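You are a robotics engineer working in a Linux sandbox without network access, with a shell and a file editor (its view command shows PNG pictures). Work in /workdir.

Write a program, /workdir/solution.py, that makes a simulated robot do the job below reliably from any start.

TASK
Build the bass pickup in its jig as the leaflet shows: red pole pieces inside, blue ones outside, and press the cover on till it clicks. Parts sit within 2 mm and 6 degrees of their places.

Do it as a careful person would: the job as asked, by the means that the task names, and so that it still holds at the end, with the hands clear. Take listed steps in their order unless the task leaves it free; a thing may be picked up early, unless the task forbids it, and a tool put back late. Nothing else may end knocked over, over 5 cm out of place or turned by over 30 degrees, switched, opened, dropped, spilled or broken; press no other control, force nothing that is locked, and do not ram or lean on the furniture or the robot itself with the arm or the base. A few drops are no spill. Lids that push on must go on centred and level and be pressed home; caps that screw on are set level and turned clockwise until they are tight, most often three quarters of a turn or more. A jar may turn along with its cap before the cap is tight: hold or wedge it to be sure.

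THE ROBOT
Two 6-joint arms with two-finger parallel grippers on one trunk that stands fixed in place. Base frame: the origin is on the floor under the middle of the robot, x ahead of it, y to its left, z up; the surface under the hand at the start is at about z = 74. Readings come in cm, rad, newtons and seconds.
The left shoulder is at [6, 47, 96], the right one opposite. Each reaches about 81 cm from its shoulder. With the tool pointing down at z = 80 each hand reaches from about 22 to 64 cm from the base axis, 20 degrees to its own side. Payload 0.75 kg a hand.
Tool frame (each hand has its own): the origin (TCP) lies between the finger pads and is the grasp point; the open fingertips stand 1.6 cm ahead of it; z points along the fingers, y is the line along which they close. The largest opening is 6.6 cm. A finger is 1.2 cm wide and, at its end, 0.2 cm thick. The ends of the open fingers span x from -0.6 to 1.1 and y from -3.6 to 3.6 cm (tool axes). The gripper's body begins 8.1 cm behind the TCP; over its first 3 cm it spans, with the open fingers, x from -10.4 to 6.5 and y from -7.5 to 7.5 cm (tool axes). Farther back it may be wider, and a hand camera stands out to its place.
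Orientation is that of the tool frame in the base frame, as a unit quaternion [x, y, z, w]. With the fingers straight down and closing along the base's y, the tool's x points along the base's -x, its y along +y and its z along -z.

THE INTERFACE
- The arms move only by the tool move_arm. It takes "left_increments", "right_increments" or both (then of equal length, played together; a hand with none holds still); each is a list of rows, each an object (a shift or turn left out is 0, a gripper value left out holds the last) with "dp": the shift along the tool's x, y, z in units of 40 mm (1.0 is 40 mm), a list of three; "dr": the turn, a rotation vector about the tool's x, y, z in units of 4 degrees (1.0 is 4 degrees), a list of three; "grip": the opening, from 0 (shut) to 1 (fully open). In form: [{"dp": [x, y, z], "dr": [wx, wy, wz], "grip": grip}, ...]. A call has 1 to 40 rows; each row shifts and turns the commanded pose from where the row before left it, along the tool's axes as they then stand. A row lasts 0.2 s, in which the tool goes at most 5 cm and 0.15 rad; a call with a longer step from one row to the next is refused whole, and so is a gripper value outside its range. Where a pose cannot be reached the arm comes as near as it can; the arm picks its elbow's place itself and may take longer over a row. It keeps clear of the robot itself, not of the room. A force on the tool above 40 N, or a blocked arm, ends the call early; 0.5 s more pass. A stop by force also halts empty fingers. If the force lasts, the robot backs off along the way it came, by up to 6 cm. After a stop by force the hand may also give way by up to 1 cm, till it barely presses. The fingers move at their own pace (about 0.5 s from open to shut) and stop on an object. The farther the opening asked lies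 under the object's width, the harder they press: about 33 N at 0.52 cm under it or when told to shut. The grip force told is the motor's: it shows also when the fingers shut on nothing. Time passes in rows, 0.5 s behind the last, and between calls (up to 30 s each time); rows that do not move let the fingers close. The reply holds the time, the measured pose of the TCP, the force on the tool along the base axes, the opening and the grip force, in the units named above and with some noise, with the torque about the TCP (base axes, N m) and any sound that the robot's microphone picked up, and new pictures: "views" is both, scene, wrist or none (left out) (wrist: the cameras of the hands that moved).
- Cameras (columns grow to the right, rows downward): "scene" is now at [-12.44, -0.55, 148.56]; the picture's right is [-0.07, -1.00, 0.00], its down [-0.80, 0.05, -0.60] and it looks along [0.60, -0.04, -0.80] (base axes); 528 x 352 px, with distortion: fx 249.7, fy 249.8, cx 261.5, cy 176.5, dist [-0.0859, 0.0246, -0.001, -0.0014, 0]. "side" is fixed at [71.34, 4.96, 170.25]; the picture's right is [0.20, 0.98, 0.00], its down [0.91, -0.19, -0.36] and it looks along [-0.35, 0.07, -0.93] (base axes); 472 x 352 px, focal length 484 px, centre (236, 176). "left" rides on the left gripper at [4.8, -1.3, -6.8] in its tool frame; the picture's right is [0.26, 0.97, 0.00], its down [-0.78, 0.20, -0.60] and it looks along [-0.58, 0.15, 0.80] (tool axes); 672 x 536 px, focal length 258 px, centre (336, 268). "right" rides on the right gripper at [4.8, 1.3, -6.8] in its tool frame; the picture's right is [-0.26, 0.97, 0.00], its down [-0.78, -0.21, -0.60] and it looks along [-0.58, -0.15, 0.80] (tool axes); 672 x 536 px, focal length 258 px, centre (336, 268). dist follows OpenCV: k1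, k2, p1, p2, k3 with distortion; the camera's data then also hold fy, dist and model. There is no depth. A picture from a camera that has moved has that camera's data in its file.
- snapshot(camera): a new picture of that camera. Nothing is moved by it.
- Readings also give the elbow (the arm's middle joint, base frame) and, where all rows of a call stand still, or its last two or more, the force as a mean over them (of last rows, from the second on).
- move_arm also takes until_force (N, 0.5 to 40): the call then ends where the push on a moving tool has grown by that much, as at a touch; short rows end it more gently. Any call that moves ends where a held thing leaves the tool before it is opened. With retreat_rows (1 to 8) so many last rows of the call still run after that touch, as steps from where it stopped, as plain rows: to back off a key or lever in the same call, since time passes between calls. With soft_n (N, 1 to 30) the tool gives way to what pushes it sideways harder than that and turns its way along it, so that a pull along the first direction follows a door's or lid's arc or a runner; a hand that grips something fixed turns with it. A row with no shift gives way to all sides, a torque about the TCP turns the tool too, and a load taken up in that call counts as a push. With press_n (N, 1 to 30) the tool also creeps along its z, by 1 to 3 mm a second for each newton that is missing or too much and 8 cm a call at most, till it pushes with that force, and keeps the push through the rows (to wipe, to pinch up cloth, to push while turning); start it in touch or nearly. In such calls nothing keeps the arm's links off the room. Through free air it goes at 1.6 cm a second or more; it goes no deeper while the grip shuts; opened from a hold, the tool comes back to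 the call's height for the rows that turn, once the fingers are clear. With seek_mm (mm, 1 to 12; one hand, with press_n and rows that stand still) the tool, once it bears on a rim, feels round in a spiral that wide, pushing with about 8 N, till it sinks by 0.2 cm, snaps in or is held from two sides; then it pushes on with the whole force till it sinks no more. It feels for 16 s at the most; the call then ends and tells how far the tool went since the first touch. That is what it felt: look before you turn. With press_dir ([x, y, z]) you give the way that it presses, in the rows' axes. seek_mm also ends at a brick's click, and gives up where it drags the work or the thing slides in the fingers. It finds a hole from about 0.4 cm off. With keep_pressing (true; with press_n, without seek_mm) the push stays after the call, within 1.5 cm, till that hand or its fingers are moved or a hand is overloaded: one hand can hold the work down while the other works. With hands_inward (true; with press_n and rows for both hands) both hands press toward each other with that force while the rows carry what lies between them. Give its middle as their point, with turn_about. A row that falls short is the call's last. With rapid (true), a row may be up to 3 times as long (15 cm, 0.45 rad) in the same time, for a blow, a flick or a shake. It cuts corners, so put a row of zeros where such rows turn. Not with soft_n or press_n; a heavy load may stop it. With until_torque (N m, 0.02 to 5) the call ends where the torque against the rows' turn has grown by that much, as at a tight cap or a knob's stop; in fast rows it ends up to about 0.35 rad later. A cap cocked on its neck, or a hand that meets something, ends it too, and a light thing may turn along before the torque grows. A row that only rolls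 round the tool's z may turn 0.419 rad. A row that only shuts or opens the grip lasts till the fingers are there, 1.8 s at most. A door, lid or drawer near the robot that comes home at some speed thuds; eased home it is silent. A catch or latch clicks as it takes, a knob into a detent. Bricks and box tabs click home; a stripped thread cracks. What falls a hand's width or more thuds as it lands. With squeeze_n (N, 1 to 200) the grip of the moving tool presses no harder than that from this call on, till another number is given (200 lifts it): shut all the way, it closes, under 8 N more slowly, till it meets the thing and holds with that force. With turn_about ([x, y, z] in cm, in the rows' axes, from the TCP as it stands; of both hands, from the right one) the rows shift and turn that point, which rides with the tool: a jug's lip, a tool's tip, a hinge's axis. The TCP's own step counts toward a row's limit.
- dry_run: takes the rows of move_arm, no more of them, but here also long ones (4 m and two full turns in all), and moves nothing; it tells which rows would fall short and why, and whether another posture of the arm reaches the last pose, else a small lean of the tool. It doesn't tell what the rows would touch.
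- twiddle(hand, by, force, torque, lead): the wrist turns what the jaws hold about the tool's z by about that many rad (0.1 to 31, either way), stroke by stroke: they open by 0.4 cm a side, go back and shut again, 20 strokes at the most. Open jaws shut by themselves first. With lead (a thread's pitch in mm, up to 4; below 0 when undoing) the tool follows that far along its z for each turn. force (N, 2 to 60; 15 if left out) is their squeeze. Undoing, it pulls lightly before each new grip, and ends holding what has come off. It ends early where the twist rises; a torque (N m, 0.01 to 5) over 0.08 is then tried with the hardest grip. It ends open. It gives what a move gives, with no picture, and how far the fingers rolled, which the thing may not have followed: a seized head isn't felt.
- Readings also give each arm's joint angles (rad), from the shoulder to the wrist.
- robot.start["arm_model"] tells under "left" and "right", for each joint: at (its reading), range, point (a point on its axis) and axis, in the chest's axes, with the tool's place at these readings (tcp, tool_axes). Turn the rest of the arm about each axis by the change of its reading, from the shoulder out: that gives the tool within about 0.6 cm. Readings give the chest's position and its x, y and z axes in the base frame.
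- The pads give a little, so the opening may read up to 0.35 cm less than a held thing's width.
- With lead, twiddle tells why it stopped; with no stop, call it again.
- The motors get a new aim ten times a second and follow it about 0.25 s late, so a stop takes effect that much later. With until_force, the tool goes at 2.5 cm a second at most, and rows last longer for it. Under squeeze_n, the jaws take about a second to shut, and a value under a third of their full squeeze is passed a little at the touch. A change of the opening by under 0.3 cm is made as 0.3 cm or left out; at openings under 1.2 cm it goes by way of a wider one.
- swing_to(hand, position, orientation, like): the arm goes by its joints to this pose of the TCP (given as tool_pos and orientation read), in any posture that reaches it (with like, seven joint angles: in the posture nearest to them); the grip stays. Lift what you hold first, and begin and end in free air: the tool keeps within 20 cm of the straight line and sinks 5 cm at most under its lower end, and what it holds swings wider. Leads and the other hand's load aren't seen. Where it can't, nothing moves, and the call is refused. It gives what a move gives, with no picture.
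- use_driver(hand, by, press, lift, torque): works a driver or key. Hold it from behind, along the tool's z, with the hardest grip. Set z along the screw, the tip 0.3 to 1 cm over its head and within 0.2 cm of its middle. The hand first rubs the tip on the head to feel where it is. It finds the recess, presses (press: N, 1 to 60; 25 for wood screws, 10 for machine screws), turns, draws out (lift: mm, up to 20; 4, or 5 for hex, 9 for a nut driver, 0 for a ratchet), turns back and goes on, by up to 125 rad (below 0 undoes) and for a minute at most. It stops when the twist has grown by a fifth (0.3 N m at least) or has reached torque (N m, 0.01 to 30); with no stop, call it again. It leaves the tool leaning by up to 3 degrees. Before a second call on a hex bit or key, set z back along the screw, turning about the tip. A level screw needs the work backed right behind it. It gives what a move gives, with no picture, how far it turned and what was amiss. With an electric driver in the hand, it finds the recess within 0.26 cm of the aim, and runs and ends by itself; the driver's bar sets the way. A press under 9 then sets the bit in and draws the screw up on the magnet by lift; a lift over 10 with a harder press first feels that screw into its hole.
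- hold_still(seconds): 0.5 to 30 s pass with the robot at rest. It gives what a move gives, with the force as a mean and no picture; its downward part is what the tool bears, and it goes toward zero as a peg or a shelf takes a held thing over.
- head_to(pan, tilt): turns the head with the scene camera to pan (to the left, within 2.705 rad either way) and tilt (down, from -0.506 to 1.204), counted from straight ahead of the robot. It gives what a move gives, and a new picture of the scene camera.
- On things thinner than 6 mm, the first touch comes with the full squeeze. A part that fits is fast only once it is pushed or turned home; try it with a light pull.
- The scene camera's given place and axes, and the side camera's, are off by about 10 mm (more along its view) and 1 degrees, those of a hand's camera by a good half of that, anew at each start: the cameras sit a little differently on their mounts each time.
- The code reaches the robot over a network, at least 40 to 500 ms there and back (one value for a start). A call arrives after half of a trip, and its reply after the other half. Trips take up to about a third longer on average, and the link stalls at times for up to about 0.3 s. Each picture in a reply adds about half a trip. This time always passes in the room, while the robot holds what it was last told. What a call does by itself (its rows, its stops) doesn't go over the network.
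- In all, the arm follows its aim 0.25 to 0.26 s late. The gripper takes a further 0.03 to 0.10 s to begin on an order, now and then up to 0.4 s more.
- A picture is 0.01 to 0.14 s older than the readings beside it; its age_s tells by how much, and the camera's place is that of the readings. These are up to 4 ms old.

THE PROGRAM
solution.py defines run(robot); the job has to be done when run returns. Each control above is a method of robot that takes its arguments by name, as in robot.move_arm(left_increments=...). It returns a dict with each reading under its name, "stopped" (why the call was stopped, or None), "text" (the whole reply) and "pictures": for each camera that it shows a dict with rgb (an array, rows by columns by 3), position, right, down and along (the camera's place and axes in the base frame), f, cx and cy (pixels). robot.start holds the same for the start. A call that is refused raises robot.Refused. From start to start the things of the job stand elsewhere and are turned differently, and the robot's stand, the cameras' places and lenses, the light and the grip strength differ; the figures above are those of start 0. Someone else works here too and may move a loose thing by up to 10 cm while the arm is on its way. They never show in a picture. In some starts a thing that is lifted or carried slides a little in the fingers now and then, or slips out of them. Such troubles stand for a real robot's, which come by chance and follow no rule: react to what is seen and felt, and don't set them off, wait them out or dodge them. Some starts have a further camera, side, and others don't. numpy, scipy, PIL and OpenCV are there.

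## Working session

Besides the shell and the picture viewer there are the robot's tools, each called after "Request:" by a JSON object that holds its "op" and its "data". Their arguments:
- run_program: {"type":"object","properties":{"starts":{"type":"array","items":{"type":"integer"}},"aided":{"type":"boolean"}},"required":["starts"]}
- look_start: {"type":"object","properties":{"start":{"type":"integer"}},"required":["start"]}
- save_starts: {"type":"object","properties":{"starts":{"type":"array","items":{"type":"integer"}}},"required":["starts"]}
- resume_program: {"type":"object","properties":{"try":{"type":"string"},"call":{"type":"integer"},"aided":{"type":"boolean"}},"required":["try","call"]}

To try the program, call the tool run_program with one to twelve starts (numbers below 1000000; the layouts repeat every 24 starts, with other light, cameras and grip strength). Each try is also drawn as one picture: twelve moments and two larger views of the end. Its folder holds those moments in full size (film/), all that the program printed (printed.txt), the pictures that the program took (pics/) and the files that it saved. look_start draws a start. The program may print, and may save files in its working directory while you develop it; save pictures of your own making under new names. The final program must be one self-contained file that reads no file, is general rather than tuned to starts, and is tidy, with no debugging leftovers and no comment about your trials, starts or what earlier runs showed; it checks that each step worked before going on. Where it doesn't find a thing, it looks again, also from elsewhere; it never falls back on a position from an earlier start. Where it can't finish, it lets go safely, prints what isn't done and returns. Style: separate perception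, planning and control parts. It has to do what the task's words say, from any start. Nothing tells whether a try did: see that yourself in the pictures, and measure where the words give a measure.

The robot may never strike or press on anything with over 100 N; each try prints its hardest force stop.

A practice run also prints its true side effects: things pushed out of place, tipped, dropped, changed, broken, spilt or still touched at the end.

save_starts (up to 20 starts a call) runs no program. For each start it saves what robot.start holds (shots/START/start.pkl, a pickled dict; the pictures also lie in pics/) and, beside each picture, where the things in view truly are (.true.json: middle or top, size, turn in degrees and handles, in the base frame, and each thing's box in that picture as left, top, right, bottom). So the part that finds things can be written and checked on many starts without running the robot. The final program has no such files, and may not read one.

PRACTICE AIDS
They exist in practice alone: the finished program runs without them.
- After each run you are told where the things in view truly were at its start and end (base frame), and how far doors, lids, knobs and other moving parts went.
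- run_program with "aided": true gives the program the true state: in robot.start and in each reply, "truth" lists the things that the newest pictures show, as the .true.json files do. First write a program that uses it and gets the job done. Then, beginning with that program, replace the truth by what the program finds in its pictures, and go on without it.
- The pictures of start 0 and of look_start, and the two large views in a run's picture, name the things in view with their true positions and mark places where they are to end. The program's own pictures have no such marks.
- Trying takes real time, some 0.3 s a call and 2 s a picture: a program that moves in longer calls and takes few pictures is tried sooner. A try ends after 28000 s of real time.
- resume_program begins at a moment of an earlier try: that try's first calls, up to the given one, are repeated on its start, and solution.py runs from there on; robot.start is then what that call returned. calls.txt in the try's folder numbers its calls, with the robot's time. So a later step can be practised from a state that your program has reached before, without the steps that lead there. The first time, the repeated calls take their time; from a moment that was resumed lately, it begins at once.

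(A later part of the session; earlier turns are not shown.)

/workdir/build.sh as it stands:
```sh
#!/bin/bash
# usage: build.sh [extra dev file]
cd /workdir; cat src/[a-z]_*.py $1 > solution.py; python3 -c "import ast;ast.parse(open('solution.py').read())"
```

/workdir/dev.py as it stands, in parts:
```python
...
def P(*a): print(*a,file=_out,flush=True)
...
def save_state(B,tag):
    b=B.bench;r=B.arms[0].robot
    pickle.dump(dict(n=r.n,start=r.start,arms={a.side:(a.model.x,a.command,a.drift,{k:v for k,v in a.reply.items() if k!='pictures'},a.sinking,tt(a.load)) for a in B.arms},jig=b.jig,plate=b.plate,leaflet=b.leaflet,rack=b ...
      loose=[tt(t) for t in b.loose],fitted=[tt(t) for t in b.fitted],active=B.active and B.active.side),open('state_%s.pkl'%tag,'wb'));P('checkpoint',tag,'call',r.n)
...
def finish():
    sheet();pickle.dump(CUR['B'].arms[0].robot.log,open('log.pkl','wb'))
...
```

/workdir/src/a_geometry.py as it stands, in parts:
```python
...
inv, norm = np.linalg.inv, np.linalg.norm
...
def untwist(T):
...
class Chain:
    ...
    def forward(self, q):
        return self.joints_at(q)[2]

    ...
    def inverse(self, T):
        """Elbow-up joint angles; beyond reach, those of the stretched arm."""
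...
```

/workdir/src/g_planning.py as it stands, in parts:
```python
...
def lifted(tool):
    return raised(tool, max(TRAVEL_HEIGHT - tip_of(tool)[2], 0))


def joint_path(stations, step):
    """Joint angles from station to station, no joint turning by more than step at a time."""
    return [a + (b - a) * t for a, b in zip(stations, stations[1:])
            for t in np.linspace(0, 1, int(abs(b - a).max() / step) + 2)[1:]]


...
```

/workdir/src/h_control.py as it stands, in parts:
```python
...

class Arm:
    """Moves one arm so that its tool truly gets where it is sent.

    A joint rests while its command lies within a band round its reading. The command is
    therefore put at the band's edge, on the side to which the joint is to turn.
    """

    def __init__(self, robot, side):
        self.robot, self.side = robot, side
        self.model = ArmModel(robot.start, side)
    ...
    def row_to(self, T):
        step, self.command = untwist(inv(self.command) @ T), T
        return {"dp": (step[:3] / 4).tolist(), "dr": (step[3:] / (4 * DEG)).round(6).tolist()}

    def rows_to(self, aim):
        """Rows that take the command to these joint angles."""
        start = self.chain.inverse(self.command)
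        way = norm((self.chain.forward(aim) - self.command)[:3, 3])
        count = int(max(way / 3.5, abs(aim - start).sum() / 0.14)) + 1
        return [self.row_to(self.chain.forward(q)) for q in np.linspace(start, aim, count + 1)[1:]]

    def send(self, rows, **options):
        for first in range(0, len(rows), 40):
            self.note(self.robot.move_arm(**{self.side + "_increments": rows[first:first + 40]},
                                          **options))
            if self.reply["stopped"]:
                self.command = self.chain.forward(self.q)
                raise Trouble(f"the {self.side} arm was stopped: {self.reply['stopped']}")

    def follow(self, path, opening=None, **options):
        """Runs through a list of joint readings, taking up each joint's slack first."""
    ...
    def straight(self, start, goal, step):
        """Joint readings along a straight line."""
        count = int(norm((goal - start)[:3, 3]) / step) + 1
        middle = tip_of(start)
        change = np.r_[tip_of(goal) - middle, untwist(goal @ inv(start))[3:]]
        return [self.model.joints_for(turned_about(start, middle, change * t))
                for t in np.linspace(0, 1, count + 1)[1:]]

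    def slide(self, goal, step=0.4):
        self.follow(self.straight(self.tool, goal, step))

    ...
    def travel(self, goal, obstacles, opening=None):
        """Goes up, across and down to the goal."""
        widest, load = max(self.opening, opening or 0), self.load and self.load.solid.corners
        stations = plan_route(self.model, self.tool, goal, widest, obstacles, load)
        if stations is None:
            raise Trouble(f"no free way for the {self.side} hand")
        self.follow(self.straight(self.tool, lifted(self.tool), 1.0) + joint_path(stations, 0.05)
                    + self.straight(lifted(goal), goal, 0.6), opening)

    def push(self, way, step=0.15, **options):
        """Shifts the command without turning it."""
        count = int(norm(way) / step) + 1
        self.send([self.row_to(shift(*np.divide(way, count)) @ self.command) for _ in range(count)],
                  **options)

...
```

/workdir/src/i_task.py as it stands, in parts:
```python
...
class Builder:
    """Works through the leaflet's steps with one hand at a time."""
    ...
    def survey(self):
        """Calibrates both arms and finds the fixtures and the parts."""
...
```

```bash
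cd /workdir; cat runs/023_start1/dev.txt
```

```text
checkpoint 1 call 119
PLAN 119 cream coil [56.86 -4.88] [38.00  0.00] R lean -30 off 0.0 cost 2.1 span 56.2 48.1 (2.5s)
  lower 126 (0.0,) 9 n0.3,1.5,3.2 n1.3,1.1,2.5 n0.7,0.6,0.3
  grip 135 2.08
  held 140 [-1.9 -0.9 0.5|0.1 0.0 -0.3]
  lower 141 (-0.15,) 10 n2.6,-0.2,1.1 n0.4,0.5,0.4 n0.4,0.2,0.2
PLAN 152 cream coil [38.01  0.04] seat L lean -15 off 0.0 cost 3.4 span 51.9 54.3 (0.9s)
  lower 159 (0.0,) 11 p-0.3,-0.5,2.3 p-0.0,-0.7,1.1 p-0.1,-0.6,0.1
  grip 170 2.08
  held 173 [0.2 0.2 0.4|-0.3 0.7 0.1]
  plate True [-0.4 0.4 -0.1|-0.0 0.0 0.3]
  lower 174 (np.float64(0.64), 0.9) 9 1.2,1.0,18.3 n0.7,0.6,16.0 n0.5,0.6,15.7 n0.6,-0.6,15.4 n-0.4,-0.7,12.7 n-1.0,-0.9,11.2 n-0.9,-0.0,9.3 n-0.6,-0.0,8.0 n-1.2,-0.2,5.9
  plate True [-0.6 0.3 -0.3|-0.2 0.0 0.3]
  fitted 186 cream coil [0.3 0.8 1.0|2.6 -0.6 0.6]
checkpoint 2 call 186
PLAN 186 red pole [42.10 15.56] seat L lean -15 off 0.0 cost 3.3 span 51.5 53.5 (2.7s)
  lower 190 (0.0,) 9 n1.2,-0.4,4.3 n0.3,-0.4,1.4 p-0.6,-0.5,0.2
  grip 199 0.78
  held 203 [0.0 0.4 0.4|-0.1 -1.2 -0.0]
  plate True [-0.3 0.2 -0.3|0.1 0.1 0.3]
  lower 204 (np.float64(0.13), 1.27) 14 3.3,1.3,23.0 n1.4,1.1,20.0 n-2.4,0.9,15.6 n-1.8,0.9,13.7 n0.7,-0.9,12.3 n0.7,-0.9,12.2 n0.6,-0.9,12.1 n0.6,-1.0,12.0 n-0.2,-0.9,9.6 p-0.8,-0.3,5.9 p-0.9,-0.7,4.5 p-0.7,-0.5,3.1 p-0.8,-0.5,2.2 p-0.6,-0.4,1.1
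  plate True [-0.3 0.6 -0.0|0.0 0.1 0.5]
  fitted 221 red pole [-0.1 0.6 3.1|0.0 0.1 -0.0]
checkpoint 3 call 221
PLAN 221 red pole [45.50 27.25] seat L lean -15 off 0.0 cost 3.7 span 39.9 55.4 (2.3s)
  lower 227 (0.0,) 11 n0.1,0.3,1.4 p-0.3,0.3,0.6 p-1.3,0.5,-1.6
  grip 238 0.81
  held 243 [1.2 0.5 0.6|-0.0 0.0 -0.0]
  plate True [-0.0 0.3 -0.4|-0.0 0.1 0.5]
  lower 244 (np.float64(0.28), 1.27) 10 2.9,1.7,22.9 n-1.6,0.2,17.2 n-2.2,0.3,14.3 n-1.3,-0.2,10.7 n-0.2,-0.8,10.6 n-0.5,-1.0,6.6 p-0.3,-1.0,5.5 p-0.5,-1.0,4.9 p-0.4,-1.1,3.3 p-0.4,-1.1,2.9
  plate True [-0.0 0.4 -0.5|-0.0 0.2 0.3]
  fitted 257 red pole [0.5 0.1 2.4|-0.0 0.0 0.0]
checkpoint 4 call 257
PLAN 257 red pole [58.67 14.26] seat L lean -21 off 0.0 cost 4.0 span 54.2 52.4 (1.6s)
  lower 261 (0.0,) 5 n-1.5,-0.5,8.9 n-2.3,-0.2,3.0 n-0.8,-0.6,-0.5
  grip 266 0.78
  held 269 [0.4 0.0 0.1|-0.4 0.6 -0.1]
  plate True [0.1 0.6 -0.5|-0.1 0.1 0.6]
  lower 270 (np.float64(0.1), 1.27) 16 2.7,2.8,21.8 n2.7,1.4,20.3 n1.5,-0.1,18.3 n0.1,-0.7,15.9 n-0.2,-0.6,15.6 n-0.0,-1.0,15.2 n-0.3,-1.0,14.9 n0.1,0.6,13.0 n-0.1,-0.3,12.2 n-1.3,-0.1,7.8 p-1.0,-0.1,7.4 p-0.4,0.2,4.3 p-0.1,-0.2,3.4 p-0.1,-0.1,2.6 p-0.2,-0.3,1.7 p0.0,0.0,0.8
  plate True [-0.1 0.6 -0.2|-0.2 -0.1 0.1]
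  fitted 289 red pole [0.0 0.0 -0.4|0.0 0.0 -0.0]
checkpoint 5 call 289
PLAN 289 red pole [62.09 15.42] seat L lean -24 off 0.0 cost 4.4 span 55.6 51.8 (0.9s)
  lower 295 (0.0,) 15 p0.4,-0.7,0.8 p0.4,-0.7,0.6 n0.2,-0.7,-2.2
  grip 310 0.81
  held 313 [0.9 0.4 -0.1|-0.0 0.3 -0.0]
  plate True [0.4 0.8 -0.4|-0.2 -0.0 -0.1]
  lower 314 (np.float64(0.28), 1.27) 32 2.1,1.6,24.3 n0.8,1.5,21.6 n-0.6,0.1,18.3 n-1.2,0.2,16.1 n-0.9,0.2,15.6 n-0.7,0.3,15.1 n-0.7,0.3,13.1 n-0.2,-0.8,11.7 n0.4,-1.1,11.7 n0.6,-1.2,11.7 n1.1,-1.1,11.9 n1.2,-1.0,11.6 n1.5,-0.8,11.7 n1.9,-0.6,11.6 n2.3,-0.1,11.8 n3.1,0.2,11.6 n0.6,0.5,7.9 p0.3,0.6,7.1 p0.3,0.5,6.6 p0.6,0.2,6.4 p0.9,0.4,5.7 p1.2,0.4,5.5 p1.5,0.4,5.2 p1.3,0.2,4.8 n1.6,0.1,4.6 n1.7,-0.1,4.5 n1.7,-0.1,4.3 n2.1,-0.1,4.1 n2.1,-0.2,3.8 n2.0,-0.3,3.7 n1.9,0.0,3.3 n2.0,-0.0,2.8
  plate True [0.1 0.7 -0.2|-0.0 -0.0 -0.0]
  fitted 349 red pole [0.0 0.1 -1.6|0.0 -0.0 -0.0]
checkpoint 6 call 349
PLAN 349 blue pole [35.65 16.48] seat L lean -12 off 0.0 cost 3.2 span 46.1 53.4 (1.5s)
search 1 calls 354 357 missing [] covo(52.4,-18.2) blup(42.0,43.1) blup(28.9,10.5) blup(59.2,28.1) blup(36.5,8.5) leaflet [69.16  5.96] rack [50.59 28.48]
PLAN 357 blue pole [41.99 43.13] seat L lean -12 off 0.0 cost 3.2 span 41.0 53.4 (1.4s)
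  lower 362 (0.0,) 11 n-0.6,-0.3,2.5 p-0.9,-0.3,2.1 p-1.9,-0.6,0.3
  grip 373 0.78
  held 377 [0.9 0.5 0.6|0.2 -0.4 0.1]
  plate True [0.6 0.7 -0.7|0.1 0.0 -0.2]
  lower 378 (np.float64(0.33999999999999997), 1.27) 20 2.1,0.4,24.1 n-2.2,-0.1,17.7 n-2.7,0.1,13.5 n-0.3,-0.8,12.3 n0.5,-0.4,12.2 n0.9,-0.6,12.2 n0.9,-0.6,12.2 n1.2,-0.8,12.0 n1.3,-0.9,12.0 n1.7,-1.0,11.8 n1.7,-1.1,11.8 n1.7,-1.1,11.6 n1.0,-1.4,7.2 p1.0,-1.4,6.8 p1.0,-1.3,6.3 p1.0,-1.1,6.0 p1.0,-1.1,6.0 n0.8,-1.1,5.5 n0.7,-1.0,4.7 p0.7,-1.0,3.6
  plate True [0.3 0.7 -0.1|0.0 0.0 -0.4]
  fitted 401 blue pole [0.3 0.2 2.6|-0.0 -0.1 -0.0]
checkpoint 7 call 401
PLAN 401 blue pole [28.95 10.49] seat L lean -18 off 0.0 cost 3.9 span 47.3 55.7 (1.0s)
  lower 406 (0.0,) 6 n-1.2,-0.9,7.6 n-2.6,-1.1,2.4 n0.6,-0.1,-0.4
  grip 412 0.81
  held 415 [-1.7 0.3 1.5|0.1 4.2 0.0]
  plate True [0.1 1.0 -0.1|-0.0 0.1 -0.8]
  lower 416 (np.float64(0.42999999999999994), 1.27) 29 3.8,1.2,25.5 n0.1,0.5,20.3 n0.2,0.7,18.6 n-0.7,0.3,16.1 n-0.7,0.3,15.0 n0.5,0.2,14.8 n0.7,0.2,14.8 n0.9,0.0,14.8 n1.2,-0.2,14.5 n1.2,-0.2,14.5 n1.5,-0.4,14.4 n-0.1,-1.8,9.1 p-0.3,-2.0,7.1 p0.0,-1.9,6.7 p0.5,-1.9,6.8 p0.7,-2.0,6.6 n0.7,-1.9,6.5 n0.9,-1.8,6.3 n1.3,-1.7,6.1 n1.2,-1.6,6.1 n1.2,-1.6,6.0 n1.2,-1.5,6.0 n1.3,-1.5,5.9 n1.3,-1.6,5.9 n1.4,-1.5,5.9 n2.0,-2.0,4.9 p1.9,-2.2,4.8 p2.0,-2.2,4.8 p1.9,-2.1,4.7
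  plate True [-0.2 0.8 -0.3|-0.0 0.1 -0.2]
  fitted 448 blue pole [0.7 0.0 2.0|-0.1 -0.1 0.0]
checkpoint 8 call 448
PLAN 448 blue pole [36.47  8.52] seat L lean -6 off 0.0 cost 3.0 span 50.8 53.7 (1.6s)
  lower 452 (0.0,) 16 p0.6,-0.0,1.2 p0.8,0.1,0.7 p0.5,0.2,-0.2
  grip 468 0.81
  held 472 [0.1 0.5 -0.8|0.1 -0.7 0.0]
  plate True [0.2 0.6 -0.3|0.0 -0.0 0.0]
  lower 473 (np.float64(0.31), 1.27) 20 4.1,0.6,23.5 n1.8,0.7,20.9 n-1.3,0.2,17.4 n-1.6,-0.5,16.0 n-1.8,0.1,13.9 n-0.7,-0.4,12.5 n-0.8,-0.7,11.5 n1.2,-0.7,11.2 n1.2,-0.7,11.2 n1.1,-0.8,11.2 n1.1,-0.9,11.1 n0.8,-0.8,11.1 n0.9,-0.9,11.0 n0.9,-0.7,10.7 n0.7,-0.6,10.6 n0.2,-0.7,9.2 p0.3,-0.5,7.6 p0.4,-0.6,5.7 p0.4,-0.7,5.1 p0.2,-0.5,3.5
  plate True [0.1 0.4 0.1|0.1 -0.1 -0.6]
  fitted 496 blue pole [0.0 0.1 -0.5|0.0 0.0 -0.0]
checkpoint 9 call 496
PLAN 496 blue pole [59.21 28.11] seat L lean -18 off 0.0 cost 3.5 span 51.4 53.8 (1.1s)
  lower 500 (0.0,) 8 n-0.8,0.1,3.4 p-1.0,0.3,2.3 n-1.2,-0.1,-0.5
  grip 508 0.78
  held 511 [0.1 0.3 0.4|0.1 0.4 0.0]
  plate True [0.4 0.0 -0.2|-0.1 0.1 0.6]
  lower 512 (np.float64(0.37), 1.27) 23 2.2,1.5,22.8 n1.7,1.7,21.6 n-2.3,-0.7,16.8 n-2.1,-0.8,14.5 n1.2,0.0,15.0 n1.0,-0.2,14.0 n1.0,-0.2,13.8 n1.5,0.2,13.3 n1.9,0.2,13.2 n1.9,0.4,13.1 n1.4,0.6,13.1 n1.0,0.7,13.2 n0.7,0.8,13.3 n0.8,0.8,13.3 n1.0,0.9,13.3 n2.3,0.9,12.7 n2.4,0.7,12.4 n2.3,0.9,12.3 n2.5,0.8,12.3 n2.6,1.0,12.3 n2.3,1.1,12.3 n1.1,0.2,12.3 n1.1,0.2,12.3
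  held 537 [-0.0 -0.0 1.3|-0.1 0.3 -0.0]
  plate True [0.2 0.4 -0.0|0.0 0.0 -0.4]
  lower 538 (np.float64(0.49), 1.27) 17 3.2,0.2,23.8 n0.6,0.3,20.3 n-0.2,0.2,18.5 n-0.9,0.1,15.6 n-1.3,0.0,13.6 n-1.4,0.1,12.4 n1.0,-0.0,12.5 n1.6,-0.1,12.3 n1.6,-0.1,12.2 n1.7,-0.3,12.1 n1.6,-0.3,12.1 n1.7,-0.2,12.1 n1.5,-0.4,11.9 n1.4,-0.4,11.9 n1.7,-0.4,11.7 n0.2,-0.4,7.0 p-0.4,-0.8,4.5
  plate True [0.1 0.2 -0.2|-0.0 -0.0 0.1]
  fitted 558 blue pole [-0.4 -0.2 -0.2|-0.0 -0.0 0.0]
checkpoint 10 call 558
PLAN 558 cover [ 52.42 -18.20] [38.00  0.00] R lean -15 off 0.0 cost 0.3 span 50.2 52.1 (0.7s)
  lower 565 (0.0,) 16 n-0.0,0.0,1.2 p-0.3,0.2,0.7 p-0.4,0.1,0.5
  grip 581 4.87
  held 584 [-2.0 -0.7 -0.1|0.3 0.2 -0.1]
  lower 585 (-0.15,) 9 p0.4,-0.5,0.0 p0.5,-0.6,-0.0 n1.1,-0.6,-0.1
PLAN 595 cover [38.11  0.06] seat L lean -15 off 0.0 cost 0.7 span 52.0 55.0 (0.0s)
  lower 602 (0.0,) 8 n0.6,-1.1,6.1 n-2.8,-0.6,1.6 n-1.3,0.1,-0.6
  grip 610 4.87
  held 613 [-0.0 0.2 0.0|-0.4 0.9 -0.0]
  plate True [0.3 0.6 0.0|0.1 -0.0 -0.2]
  lower 614 (np.float64(0.1), 1.27) 29 2.5,2.8,22.9 n1.6,1.2,21.4 n-0.7,-0.0,19.3 n-0.9,-0.2,19.0 n-1.5,-0.5,17.1 n0.4,-0.3,15.9 p-0.0,0.1,14.3 p0.7,-0.3,13.9 n0.5,-0.3,13.6 n1.0,-0.1,12.4 n1.0,0.0,12.2 n0.6,-0.1,12.2 n0.4,0.0,12.3 n-2.7,-0.3,7.9 p-2.2,-0.3,7.8 p-1.7,-0.2,7.7 p-1.2,-0.1,7.2 n-0.2,-0.7,5.3 p-0.0,-0.7,5.1 p0.1,-0.9,4.2 p0.3,-0.9,4.0 p0.3,-0.9,3.7 p0.5,-0.9,3.5 n0.5,-0.9,3.5 n0.9,-0.9,3.3 n0.8,-0.9,3.2 n0.7,-0.9,3.1 n-0.1,-0.6,1.7 p-0.3,-0.5,0.6
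  plate True [0.2 0.6 0.1|-0.1 0.0 0.1]
  fitted 646 cover [-0.2 0.4 0.7|1.3 0.7 -0.1]
checkpoint end call 646
```

View /workdir/runs/023_start1/sheet.png

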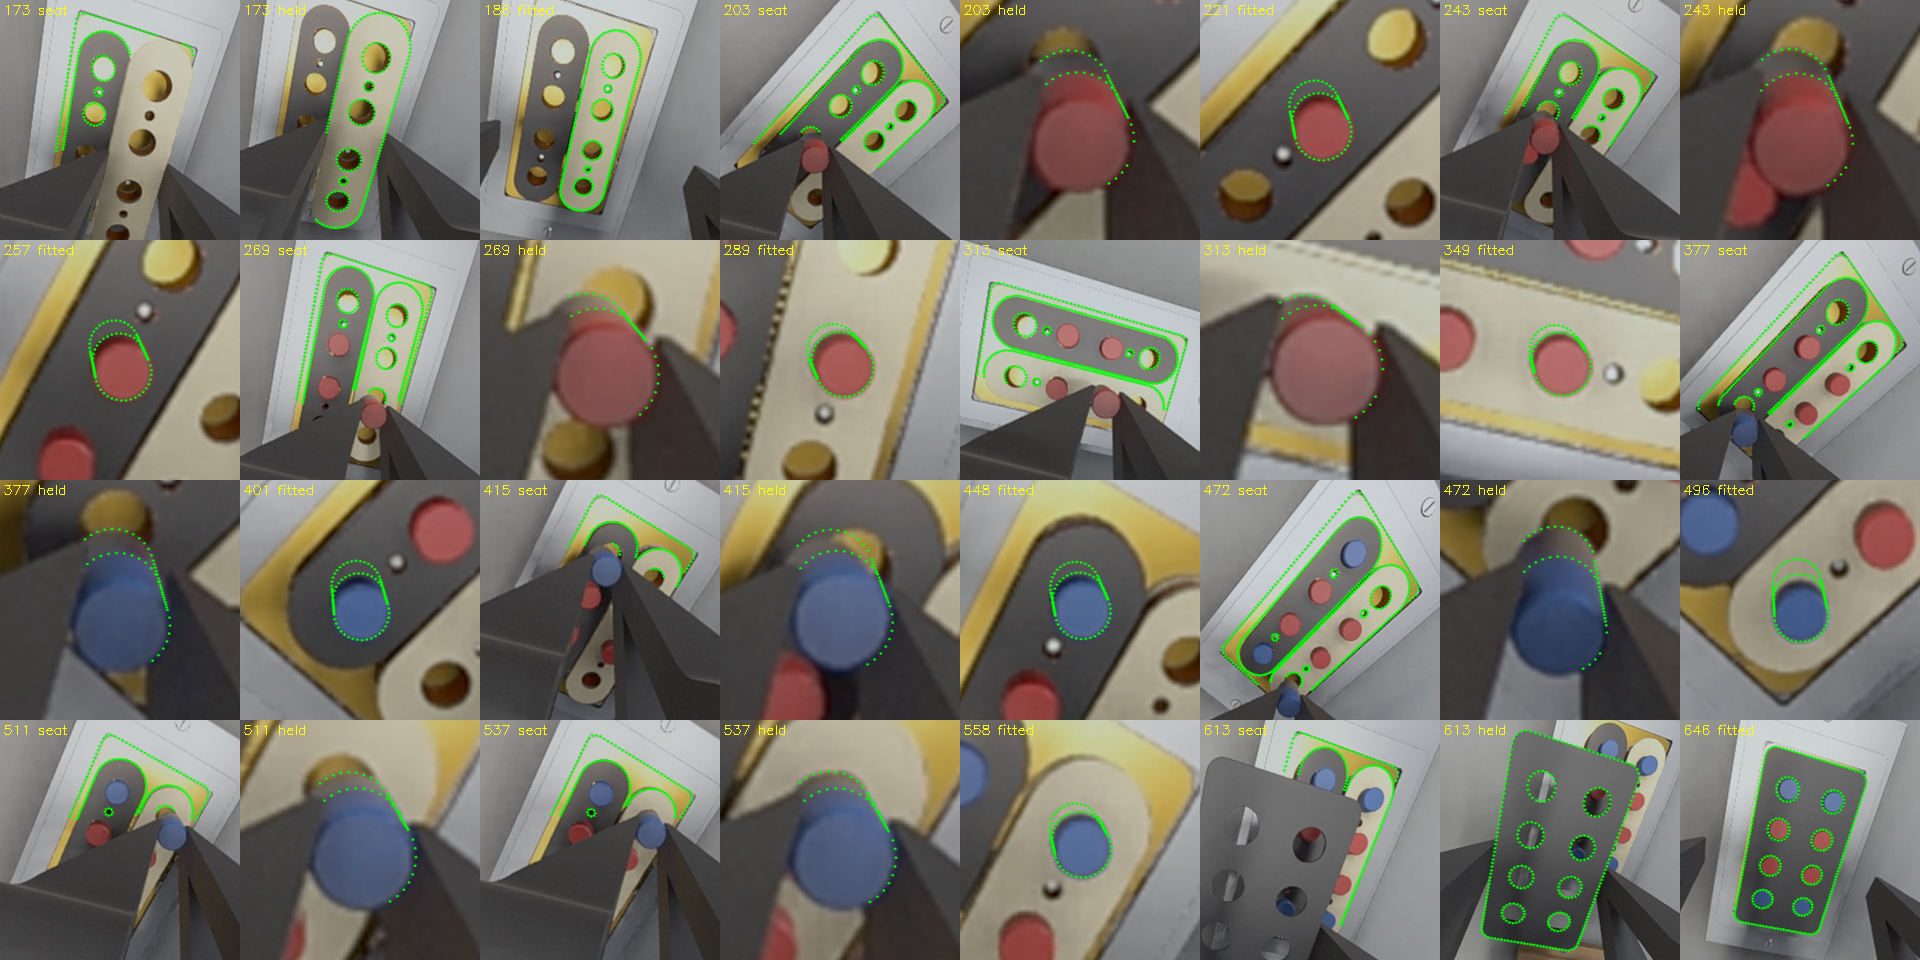

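```bash
cd /workdir; ls -l --time-style=full-iso runs/023_start1 | awk '{print $5,$7,$9}'; ls -l --time-style=full-iso runs/023_start1/pics | awk '{print $7,$9}' | sed -n '2p;20p;60p;$p'; for d in runs/0{15,16,17,18,19,20,21,22,23}*; do echo $d $(stat -c %y $d/solution.py | cut -c12-19) $(stat -c %y $d/film.png | cut -c12-19) $(wc -l < $d/calls.txt) $(tail -1 $d/calls.txt | cut -c1-60); done; sed -n '200,240p' runs/023_start1/calls.txt | cut -c1-150
```

```text
  
13661 00:00:00.000000000 calls.txt
8189 12:29:29.515391526 dev.txt
4096 12:30:16.639393513 film
1141174 00:00:00.000000000 film.png
2301225 12:29:29.619391530 log.pkl
4096 12:29:29.274953714 pics
34 12:12:45.199349165 printed.txt
2328459 12:29:29.607391529 sheet.png
79773 11:45:07.465992551 solution.py
3236833 11:57:24.266022091 state_1.pkl
3236445 12:24:31.577862464 state_10.pkl
3236546 12:02:08.198373735 state_2.pkl
3236539 12:04:22.939327981 state_3.pkl
3236531 12:07:00.031624490 state_4.pkl
3236518 12:08:36.964523272 state_5.pkl
3236348 12:12:15.566659038 state_6.pkl
3236501 12:15:50.704922847 state_7.pkl
3236333 12:18:44.397091211 state_8.pkl
3236473 12:21:10.855370493 state_9.pkl
3236739 12:29:29.515391526 state_end.pkl
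00:00:00.000000000 152_left.json
00:00:00.000000000 228_left.json
00:00:00.000000000 422_left.json
00:00:00.000000000 698_left.png
runs/015_start1 10:27:42 00:00:00 59 59 196.8 s snapshot
runs/016_start1 10:30:57 00:00:00 168 168 314.6 s move_arm
runs/017_start1 10:37:51 00:00:00 62 62 203.1 s move_arm
runs/018_start1 10:39:29 00:00:00 191 191 367.9 s move_arm
runs/019_start1 10:45:51 00:00:00 161 161 450.2 s move_arm
runs/020_start1 10:58:38 00:00:00 378 378 522.8 s move_arm
runs/021_start1 11:09:44 00:00:00 205 205 397.9 s move_arm
runs/022_start1 11:23:54 00:00:00 170 170 592.7 s snapshot
runs/023_start1 11:45:07 00:00:00 646 646 1304.0 s snapshot
200 634.2 s move_arm
201 643.0 s move_arm
202 644.0 s move_arm
203 644.1 s snapshot
204 647.1 s move_arm
205 647.9 s move_arm
206 648.7 s move_arm
207 649.6 s move_arm
208 650.4 s move_arm
209 651.2 s move_arm
210 652.0 s move_arm
211 652.9 s move_arm
212 653.7 s move_arm
213 654.5 s move_arm
214 655.4 s move_arm
215 656.2 s move_arm
216 657.0 s move_arm
217 657.8 s move_arm
218 658.8 s move_arm
219 661.9 s move_arm
220 662.9 s move_arm
221 663.0 s snapshot
222 674.4 s move_arm
223 683.0 s move_arm
224 687.5 s move_arm
225 687.6 s snapshot
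226 690.5 s move_arm
227 690.6 s snapshot
228 691.6 s move_arm
229 692.4 s move_arm
230 693.2 s move_arm
231 694.1 s move_arm
232 694.9 s move_arm
233 695.7 s move_arm
234 696.6 s move_arm
235 697.4 s move_arm
236 698.2 s move_arm
237 699.0 s move_arm
238 700.0 s move_arm
239 704.1 s move_arm
240 713.0 s move_arm
```

```bash
cd /workdir; cat > an.py <<'E'
import pickle,sys,numpy as np
for f in sys.argv[1:]:
    L=pickle.load(open(f+'/log.pkl','rb'))
    t=None;tot={}
    for n,k,kw,r in L:
        ts=r.get('time_s')
        if ts is None: continue
        if t is not None:
            rows=len(kw.get('left_increments') or kw.get('right_increments') or [])
            key=k+('_long' if rows>3 else '')
            a=tot.setdefault(key,[0,0,0]);a[0]+=1;a[1]+=ts-t;a[2]+=rows
        t=ts
    print(f,{k:(v[0],round(v[1]),v[2]) for k,v in tot.items()})
L=pickle.load(open('runs/022_start1/log.pkl','rb'));t=0
o=[]
for n,k,kw,r in L[:90]:
    ts=r.get('time_s',t);rows=len(kw.get('left_increments') or kw.get('right_increments') or [])
    o.append('%d:%s%d %.1f'%(n,k[0],rows,ts-t));t=ts
print(' | '.join(o))
print(L[5][3]['text'])
E
python3 an.py runs/022_start1 runs/023_start1; nproc
```

```text
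runs/022_start1 {'move_arm_long': (83, 538, 2322), 'move_arm': (52, 46, 53)}
runs/023_start1 {'move_arm_long': (101, 496, 2023), 'move_arm': (375, 325, 379)}
1:m40 8.6 | 2:m6 1.8 | 3:m26 5.9 | 4:s0 0.0 | 5:m40 8.9 | 6:m5 1.6 | 7:s0 0.0 | 8:m40 8.9 | 9:m29 6.4 | 10:s0 0.0 | 11:m40 9.0 | 12:m14 3.4 | 13:s0 0.0 | 14:m40 8.9 | 15:m40 8.6 | 16:m12 3.1 | 17:s0 0.0 | 18:m40 8.9 | 19:m7 2.0 | 20:s0 0.0 | 21:m40 9.0 | 22:m32 7.0 | 23:s0 0.0 | 24:m40 8.9 | 25:m40 8.7 | 26:m17 4.0 | 27:s0 0.0 | 28:m40 8.9 | 29:m31 6.8 | 30:s0 0.0 | 31:m40 9.0 | 32:m4 1.5 | 33:m40 8.6 | 34:m24 5.4 | 35:s0 0.0 | 36:m40 9.1 | 37:m21 4.9 | 38:s0 0.0 | 39:m40 9.1 | 40:m40 8.8 | 41:m18 4.2 | 42:s0 0.0 | 43:m40 9.1 | 44:m40 8.7 | 45:m27 6.1 | 46:s0 0.0 | 47:m40 9.1 | 48:m40 8.6 | 49:m17 4.1 | 50:s0 0.0 | 51:m40 9.1 | 52:m13 3.2 | 53:s0 0.0 | 54:m40 9.1 | 55:m30 6.6 | 56:s0 0.0 | 57:m40 9.3 | 58:m28 6.2 | 59:s0 0.0 | 60:m40 9.3 | 61:m6 1.8 | 62:s0 0.0 | 63:m40 10.9 | 64:m38 8.2 | 65:s0 0.0 | 66:m40 10.8 | 67:m2 1.0 | 68:s0 0.0 | 69:m40 10.8 | 70:m14 3.4 | 71:s0 0.0 | 72:m40 9.2 | 73:s0 0.0 | 74:m40 9.2 | 75:m40 8.7 | 76:m6 1.9 | 77:m40 8.6 | 78:m20 4.7 | 79:s0 0.0 | 80:m24 6.0 | 81:s0 0.0 | 82:m40 9.2 | 83:m40 8.6 | 84:m9 2.4 | 85:s0 0.0 | 86:m13 3.5 | 87:s0 0.0 | 88:m1 1.1 | 89:m1 0.8 | 90:m1 0.8
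time_s: 26.8
left_tool_pos: [47.85, 4.58, 84.18]
left_orientation: [0.928, 0.313, 0.193, -0.059]
left_contact_force: [-14.5, 19.2, -0.8]
left_mean force: [-14.22, 18.64, -0.1]
left_torque: [-0.32, -0.1, -0.11]
left_gripper_width: 6.6
left_finger_force: 0.2
left_joint angles: [0.925, 1.054, 0.0, 0.621, -0.41, 1.466, -1.524]
left_elbow: [23.5, 23.8, 105.6]
right_tool_pos: [29.84, -42.01, 99.59]
right_orientation: [-0.147, 0.989, 0.007, 0.0]
right_contact_force: [4.0, 1.9, 0.5]
right_mean force: [3.59, 0.61, 0.4]
right_torque: [-0.11, 0.11, 0.01]
right_gripper_width: 6.6
right_finger_force: 0.0
right_joint angles: [0.194, -0.358, 0.0, 2.15, 0.014, 1.347, -0.105]
right_elbow: [1.2, -47.92, 126.2]
left joints allow a turn about the tool's z of: [1.396, -4.538]
chest position: [-0.03, 0.02, 96.0]
chest axes: [[1.0, 0.0, 0.0], [0.0, 1.0, 0.0], [0.0, 0.0, 1.0]]
head pan, tilt: [0.01, 0.913]
2
```

```bash
cd /workdir
python3 - <<'E'
import re
p='src/h_control.py';s=open(p).read()
old=s[s.index("    def rows_to(self, aim):"):s.index("    def send(self")]
new='''    def rows_to(self, aim):
        """As few rows as will take the command to these joint angles."""
        start = self.chain.inverse(self.command)
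        for count in itertools.count(1):
            poses = [self.chain.forward(q) for q in np.linspace(start, aim, count + 1)[1:]]
            if all(stride(a, b) < 1 for a, b in zip([self.command] + poses, poses)):
                return [self.row_to(T) for T in poses]

'''
s=s.replace(old,new)
old=s[s.index("        self.follow(self.straight(self.tool, lifted(self.tool), 1.0)"):s.index("    def push(self")]
new='''        across = stations[:1]
        for q, ahead in itertools.pairwise(joint_path(stations, 0.015)):
            if stride(*map(self.chain.forward, (across[-1], ahead))) > 0.85:
                across.append(q)
        self.follow(self.straight(self.tool, lifted(self.tool), 1.2)[:-1] + across + stations[-1:]
                    + self.straight(lifted(goal), goal, 0.8), opening)

'''
s=s.replace(old,new)
s=s.replace('''class Arm:
''','''def stride(a, b):
    """The step between two poses, as a share of what one row may do."""
    step = untwist(inv(a) @ b)
    return max(norm(step[:3]) / 4.5, norm(step[3:]) / 0.147)


class Arm:
''',1)
s=s.replace("def slide(self, goal, step=0.4):","def slide(self, goal, step=0.6):")
open(p,'w').write(s)
E
python3 --version
cat > exp5.py <<'E'
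def run(robot):
    B=Builder(robot)
    try:
        P(time.strftime('%X'))
        B.survey()
        P(time.strftime('%X'),time.process_time())
        save_state(B,'0')
    finally: finish()
E
cat devlib.py exp5.py > dev.py; ./build.sh dev.py
```

```text
Python 3.13.15
```

Request:
{"op": "run_program", "data": {"starts": [20,17,6,15], "aided": true}}

```text
start 20: the program ran to its end; ended at 199 s after 57 calls; force stops 0; side effects: none; picture: runs/024_start20/film.png
truly, at the start (base frame, cm): cream coil middle [55.7, -15.4, 74.6], turned 10.0 degrees; black coil middle [38.0, -0.3, 74.6], turned 7.0 degrees; tall red pole piece middle [43.1, 5.5, 75.0], turned -90.0 degrees; tall red pole piece middle [45.3, 0.3, 75.0], turned -21.0 degrees; tall red pole piece middle [48.7, -9.1, 75.0], turned -104.0 degrees; tall red pole piece middle [67.0, 26.5, 75.0], turned -58.0 degrees; short blue pole piece middle [49.3, 3.0, 74.9], turned 41.0 degrees; short blue pole piece middle [34.6, 5.0, 74.9], turned -87.0 degrees; short blue pole piece middle [47.7, 24.9, 74.9], turned -81.0 degrees; short blue pole piece middle [51.6, -10.1, 74.9], turned 82.0 degrees; pickup cover middle [52.5, -26.2, 74.9], turned 52.0 degrees; pickup baseplate middle [57.0, 0.0, 76.0], turned -90.0 degrees
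truly, at the end (base frame, cm): cream coil middle [55.7, -15.4, 74.6], turned 10.0 degrees; black coil middle [38.0, -0.3, 74.6], turned 7.0 degrees; tall red pole piece middle [43.1, 5.5, 75.0], turned -90.0 degrees; tall red pole piece middle [45.3, 0.3, 75.0], turned -21.0 degrees; tall red pole piece middle [48.7, -9.1, 75.0], turned -104.0 degrees; tall red pole piece middle [67.0, 26.5, 75.0], turned -58.0 degrees; short blue pole piece middle [49.3, 3.0, 74.9], turned 41.0 degrees; short blue pole piece middle [34.6, 5.0, 74.9], turned -87.0 degrees; short blue pole piece middle [47.7, 24.9, 74.9], turned -81.0 degrees; short blue pole piece middle [51.6, -10.1, 74.9], turned 82.0 degrees; pickup cover middle [52.5, -26.2, 74.9], turned 52.0 degrees; pickup baseplate middle [57.0, 0.0, 76.0], turned -90.0 degrees; pickup leaflet middle [81.8, -9.0, 87.3], turned -87.0 degrees

start 17: the program ran to its end; ended at 238 s after 72 calls; force stops 0; side effects: none; picture: runs/024_start17/film.png
truly, at the start (base frame, cm): cream coil middle [59.4, 18.1, 74.6], turned 86.0 degrees; black coil middle [57.2, -33.8, 74.6], turned -98.0 degrees; tall red pole piece middle [40.7, 10.7, 75.0], turned -80.0 degrees; tall red pole piece middle [36.7, -0.6, 75.0], turned -47.0 degrees; tall red pole piece middle [52.1, 25.6, 75.8], turned -153.0 degrees; tall red pole piece middle [51.9, -12.8, 75.0], turned -160.0 degrees; short blue pole piece middle [42.2, 21.3, 74.9], turned 127.0 degrees; short blue pole piece middle [60.3, 7.7, 74.9], turned -60.0 degrees; short blue pole piece middle [44.2, -5.6, 74.9], turned -178.0 degrees; short blue pole piece middle [47.8, 27.0, 74.5], turned 175.0 degrees; pickup cover middle [45.4, -21.4, 74.9],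 turned -145.0 degrees; pickup baseplate middle [52.0, 0.0, 76.0], turned -90.0 degrees
truly, at the end (base frame, cm): cream coil middle [59.4, 18.1, 74.6], turned 86.0 degrees; black coil middle [57.2, -33.8, 74.6], turned -98.0 degrees; tall red pole piece middle [40.7, 10.7, 75.0], turned -80.0 degrees; tall red pole piece middle [36.7, -0.6, 75.0], turned -47.0 degrees; tall red pole piece middle [52.1, 25.6, 75.8], turned -153.0 degrees; tall red pole piece middle [51.9, -12.8, 75.0], turned -160.0 degrees; short blue pole piece middle [42.2, 21.3, 74.9], turned 127.0 degrees; short blue pole piece middle [60.3, 7.7, 74.9], turned -60.0 degrees; short blue pole piece middle [44.2, -5.6, 74.9], turned -178.0 degrees; short blue pole piece middle [47.8, 27.0, 74.5], turned 175.0 degrees; pickup cover middle [45.4, -21.4, 74.9], turned -145.0 degrees; pickup baseplate middle [52.0, 0.0, 76.0], turned -90.0 degrees; pickup leaflet middle [79.1, 4.4, 87.3], turned -88.0 degrees; red scrap tray middle [46.0, -61.8, 75.4], turned -90.0 degrees; thumb nut middle [45.7, -77.2, 88.2], turned -90.0 degrees

start 6: the program ran to its end; ended at 217 s after 58 calls; force stops 0; side effects: none; picture: runs/024_start6/film.png
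truly, at the start (base frame, cm): cream coil middle [44.1, -16.1, 74.6], turned 15.0 degrees; black coil middle [63.1, 27.8, 74.6], turned -53.0 degrees; tall red pole piece middle [49.6, 39.0, 75.0], turned -89.0 degrees; tall red pole piece middle [49.5, 35.2, 75.8], turned -57.0 degrees; tall red pole piece middle [52.0, -1.5, 75.0], turned -41.0 degrees; tall red pole piece middle [53.5, 46.1, 75.0], turned -91.0 degrees; short blue pole piece middle [43.1, 16.5, 74.9], turned 129.0 degrees; short blue pole piece middle [34.7, 14.9, 74.9], turned 156.0 degrees; short blue pole piece middle [40.6, -1.9, 74.9], turned -111.0 degrees; pickup cover middle [41.3, 5.3, 74.9], turned 152.0 degrees; pickup baseplate middle [52.0, 10.0, 76.0], turned -90.0 degrees; pickup leaflet middle [79.8, 13.3, 87.3], turned -95.0 degrees
truly, at the end (base frame, cm): cream coil middle [44.1, -16.1, 74.6], turned 15.0 degrees; black coil middle [63.1, 27.8, 74.6], turned -53.0 degrees; tall red pole piece middle [49.6, 39.0, 75.0], turned -89.0 degrees; tall red pole piece middle [49.5, 35.2, 75.8], turned -57.0 degrees; tall red pole piece middle [52.0, -1.5, 75.0], turned -41.0 degrees; short blue pole piece middle [43.1, 16.5, 74.9], turned 129.0 degrees; short blue pole piece middle [34.7, 14.9, 74.9], turned 156.0 degrees; short blue pole piece middle [61.5, 11.4, 74.9], turned -134.0 degrees; short blue pole piece middle [40.6, -1.9, 74.9], turned -111.0 degrees; pickup cover middle [41.3, 5.3, 74.9], turned 152.0 degrees; pickup baseplate middle [52.0, 10.0, 76.0], turned -90.0 degrees; red scrap tray middle [46.0, -51.8, 75.4], turned -90.0 degrees; thumb nut middle [45.7, -67.2, 88.2], turned -90.0 degrees; silver-topped valve middle [45.7, -72.6, 81.1], turned -90.0 degrees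; valve cage middle [45.7, -75.0, 82.6], turned -90.0 degrees; pickup leaflet middle [79.8, 13.3, 87.3], turned -95.0 degrees

start 15: the program ran to its end; ended at 232 s after 68 calls; force stops 0; side effects: none; picture: runs/024_start15/film.png
truly, at the start (base frame, cm): cream coil middle [45.6, -8.5, 74.6], turned -57.0 degrees; black coil middle [66.8, 18.8, 74.6], turned -88.0 degrees; tall red pole piece middle [41.8, 34.7, 75.0], turned -65.0 degrees; tall red pole piece middle [63.8, 25.6, 75.0], turned -79.0 degrees; tall red pole piece middle [32.8, 18.2, 75.0], turned 38.0 degrees; tall red pole piece middle [41.7, 3.2, 75.0], turned 75.0 degrees; short blue pole piece middle [40.4, 14.4, 74.9], turned 41.0 degrees; short blue pole piece middle [64.3, 3.2, 74.9], turned -102.0 degrees; short blue pole piece middle [53.2, -9.6, 74.9], turned 161.0 degrees; short blue pole piece middle [63.7, 32.4, 74.9], turned -148.0 degrees; pickup cover middle [61.9, -30.5, 74.9], turned 173.0 degrees; pickup baseplate middle [57.0, 5.0, 76.0], turned -90.0 degrees
truly, at the end (base frame, cm): cream coil middle [45.6, -8.5, 74.6], turned -57.0 degrees; black coil middle [66.8, 18.8, 74.6], turned -88.0 degrees; tall red pole piece middle [41.8, 34.7, 75.0], turned -65.0 degrees; tall red pole piece middle [63.8, 25.6, 75.0], turned -79.0 degrees; tall red pole piece middle [32.8, 18.2, 75.0], turned 38.0 degrees; tall red pole piece middle [41.7, 3.2, 75.0], turned 75.0 degrees; short blue pole piece middle [40.4, 14.4, 74.9], turned 41.0 degrees; short blue pole piece middle [64.3, 3.2, 74.9], turned -102.0 degrees; short blue pole piece middle [53.2, -9.6, 74.9], turned 161.0 degrees; short blue pole piece middle [63.7, 32.4, 74.9], turned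 -148.0 degrees; pickup cover middle [61.9, -30.5, 74.9], turned 173.0 degrees; pickup baseplate middle [57.0, 5.0, 76.0], turned -90.0 degrees; red scrap tray middle [51.0, -56.8, 75.4], turned -90.0 degrees; pickup leaflet middle [81.3, 17.3, 87.3], turned -96.0 degrees; thumb nut middle [50.7, -72.2, 88.2], turned -90.0 degrees
```

```bash
cd /workdir; for d in runs/02[4-7]*; do echo $d; cat $d/dev.txt; done
```

```text
runs/024_start15
12:34:12
cal left 10 [ 0.00 -0.01 -0.01 -3.68 -1.47 -1.66] [56.72  3.52 75.70] -91.2 [5 3 0 2 1 2 4 4 2]
cal right 9 [-0.51 -0.09  0.07 -1.98  2.01 -1.97] [57.02  3.93 75.70] -90.9 [2 1 1 4 2 1 2 2 1]
search 11 calls 45 68 missing [] crec(45.4,-9.4) redp(32.9,17.5) redp(41.7,2.4) blup(40.6,13.6) blup(53.0,-10.7) blac(67.2,17.6) redp(64.2,24.5) blup(64.2,31.4) redp(42.2,34.0) blup(64.4,2.0) covo(61.4,-31.9) leaflet [72.71 16.97] rack [56.38 21.95]
12:39:04 22.876982374
checkpoint 0 call 68
runs/024_start17
12:34:10
cal left 9 [ 0.00  0.21 -0.31  0.66 -0.98  0.50] [52.68  0.32 75.70] -89.8 [1 1 1 1 1 3 1 2 2]
cal right 9 [-2.42 -0.75  0.58  5.79  0.09 -2.72] [52.25 -0.05 75.70] -90.5 [1 3 2 1 2 2 2 4 1]
search 11 calls 43 72 missing [] redp(41.0,10.6) redp(36.9,-0.5) blup(42.6,21.2) blup(60.7,7.7) blup(44.4,-5.5) covo(45.5,-21.5) blac(57.3,-34.0) crec(59.9,17.9) redp(52.1,-12.9) blup(48.2,27.2) redp(52.4,26.6) leaflet [70.67  4.34] rack [51.48 18.57]
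12:39:04 16.153153655
checkpoint 0 call 72
runs/024_start20
12:34:12
cal left 9 [-0.00 -0.11  0.20 -1.39  1.71  0.02] [55.95 -0.52 75.70] -90.5 [1 2 2 1 1 1 1 1 1]
cal right 9 [ 1.20  0.03  0.08 -1.88 -1.30 -3.60] [56.91  0.45 75.70] -89.2 [1 2 1 2 2 1 1 3 3]
search 11 calls 45 57 missing [] blup(51.5,-9.6) covo(52.6,-25.8) crec(55.8,-14.8) redp(48.5,-8.6) redp(45.1,0.6) redp(42.9,5.8) blup(47.6,25.6) blup(49.1,3.4) blup(34.5,5.1) blac(37.9,-0.1) redp(66.6,27.1) leaflet [73.27 -8.72] rack [55.79 18.38]
12:38:26 11.20433507
checkpoint 0 call 57
runs/024_start6
12:34:12
cal left 9 [ 0.00  0.23 -0.22  5.48 -2.66  0.53] [54.29 11.93 75.70] -88.1 [1 1 3 1 1 2 2 5 1]
cal right 9 [-1.33 -0.44  0.59  2.14 -0.03 -0.44] [52.59  9.67 75.70] -90.6 [1 2 1 1 4 1 3 1 1]
search 11 calls 42 58 missing [] redp(52.4,-1.7) blup(41.2,-2.1) crec(44.3,-16.4) blup(62.2,11.0) covo(41.8,5.1) blac(64.0,27.2) redp(50.5,38.5) blup(35.3,14.8) redp(54.6,45.7) blup(43.9,16.3) redp(50.8,35.6) leaflet [71.57 13.60] rack [51.89 27.61]
12:38:30 11.37106591
checkpoint 0 call 58
```

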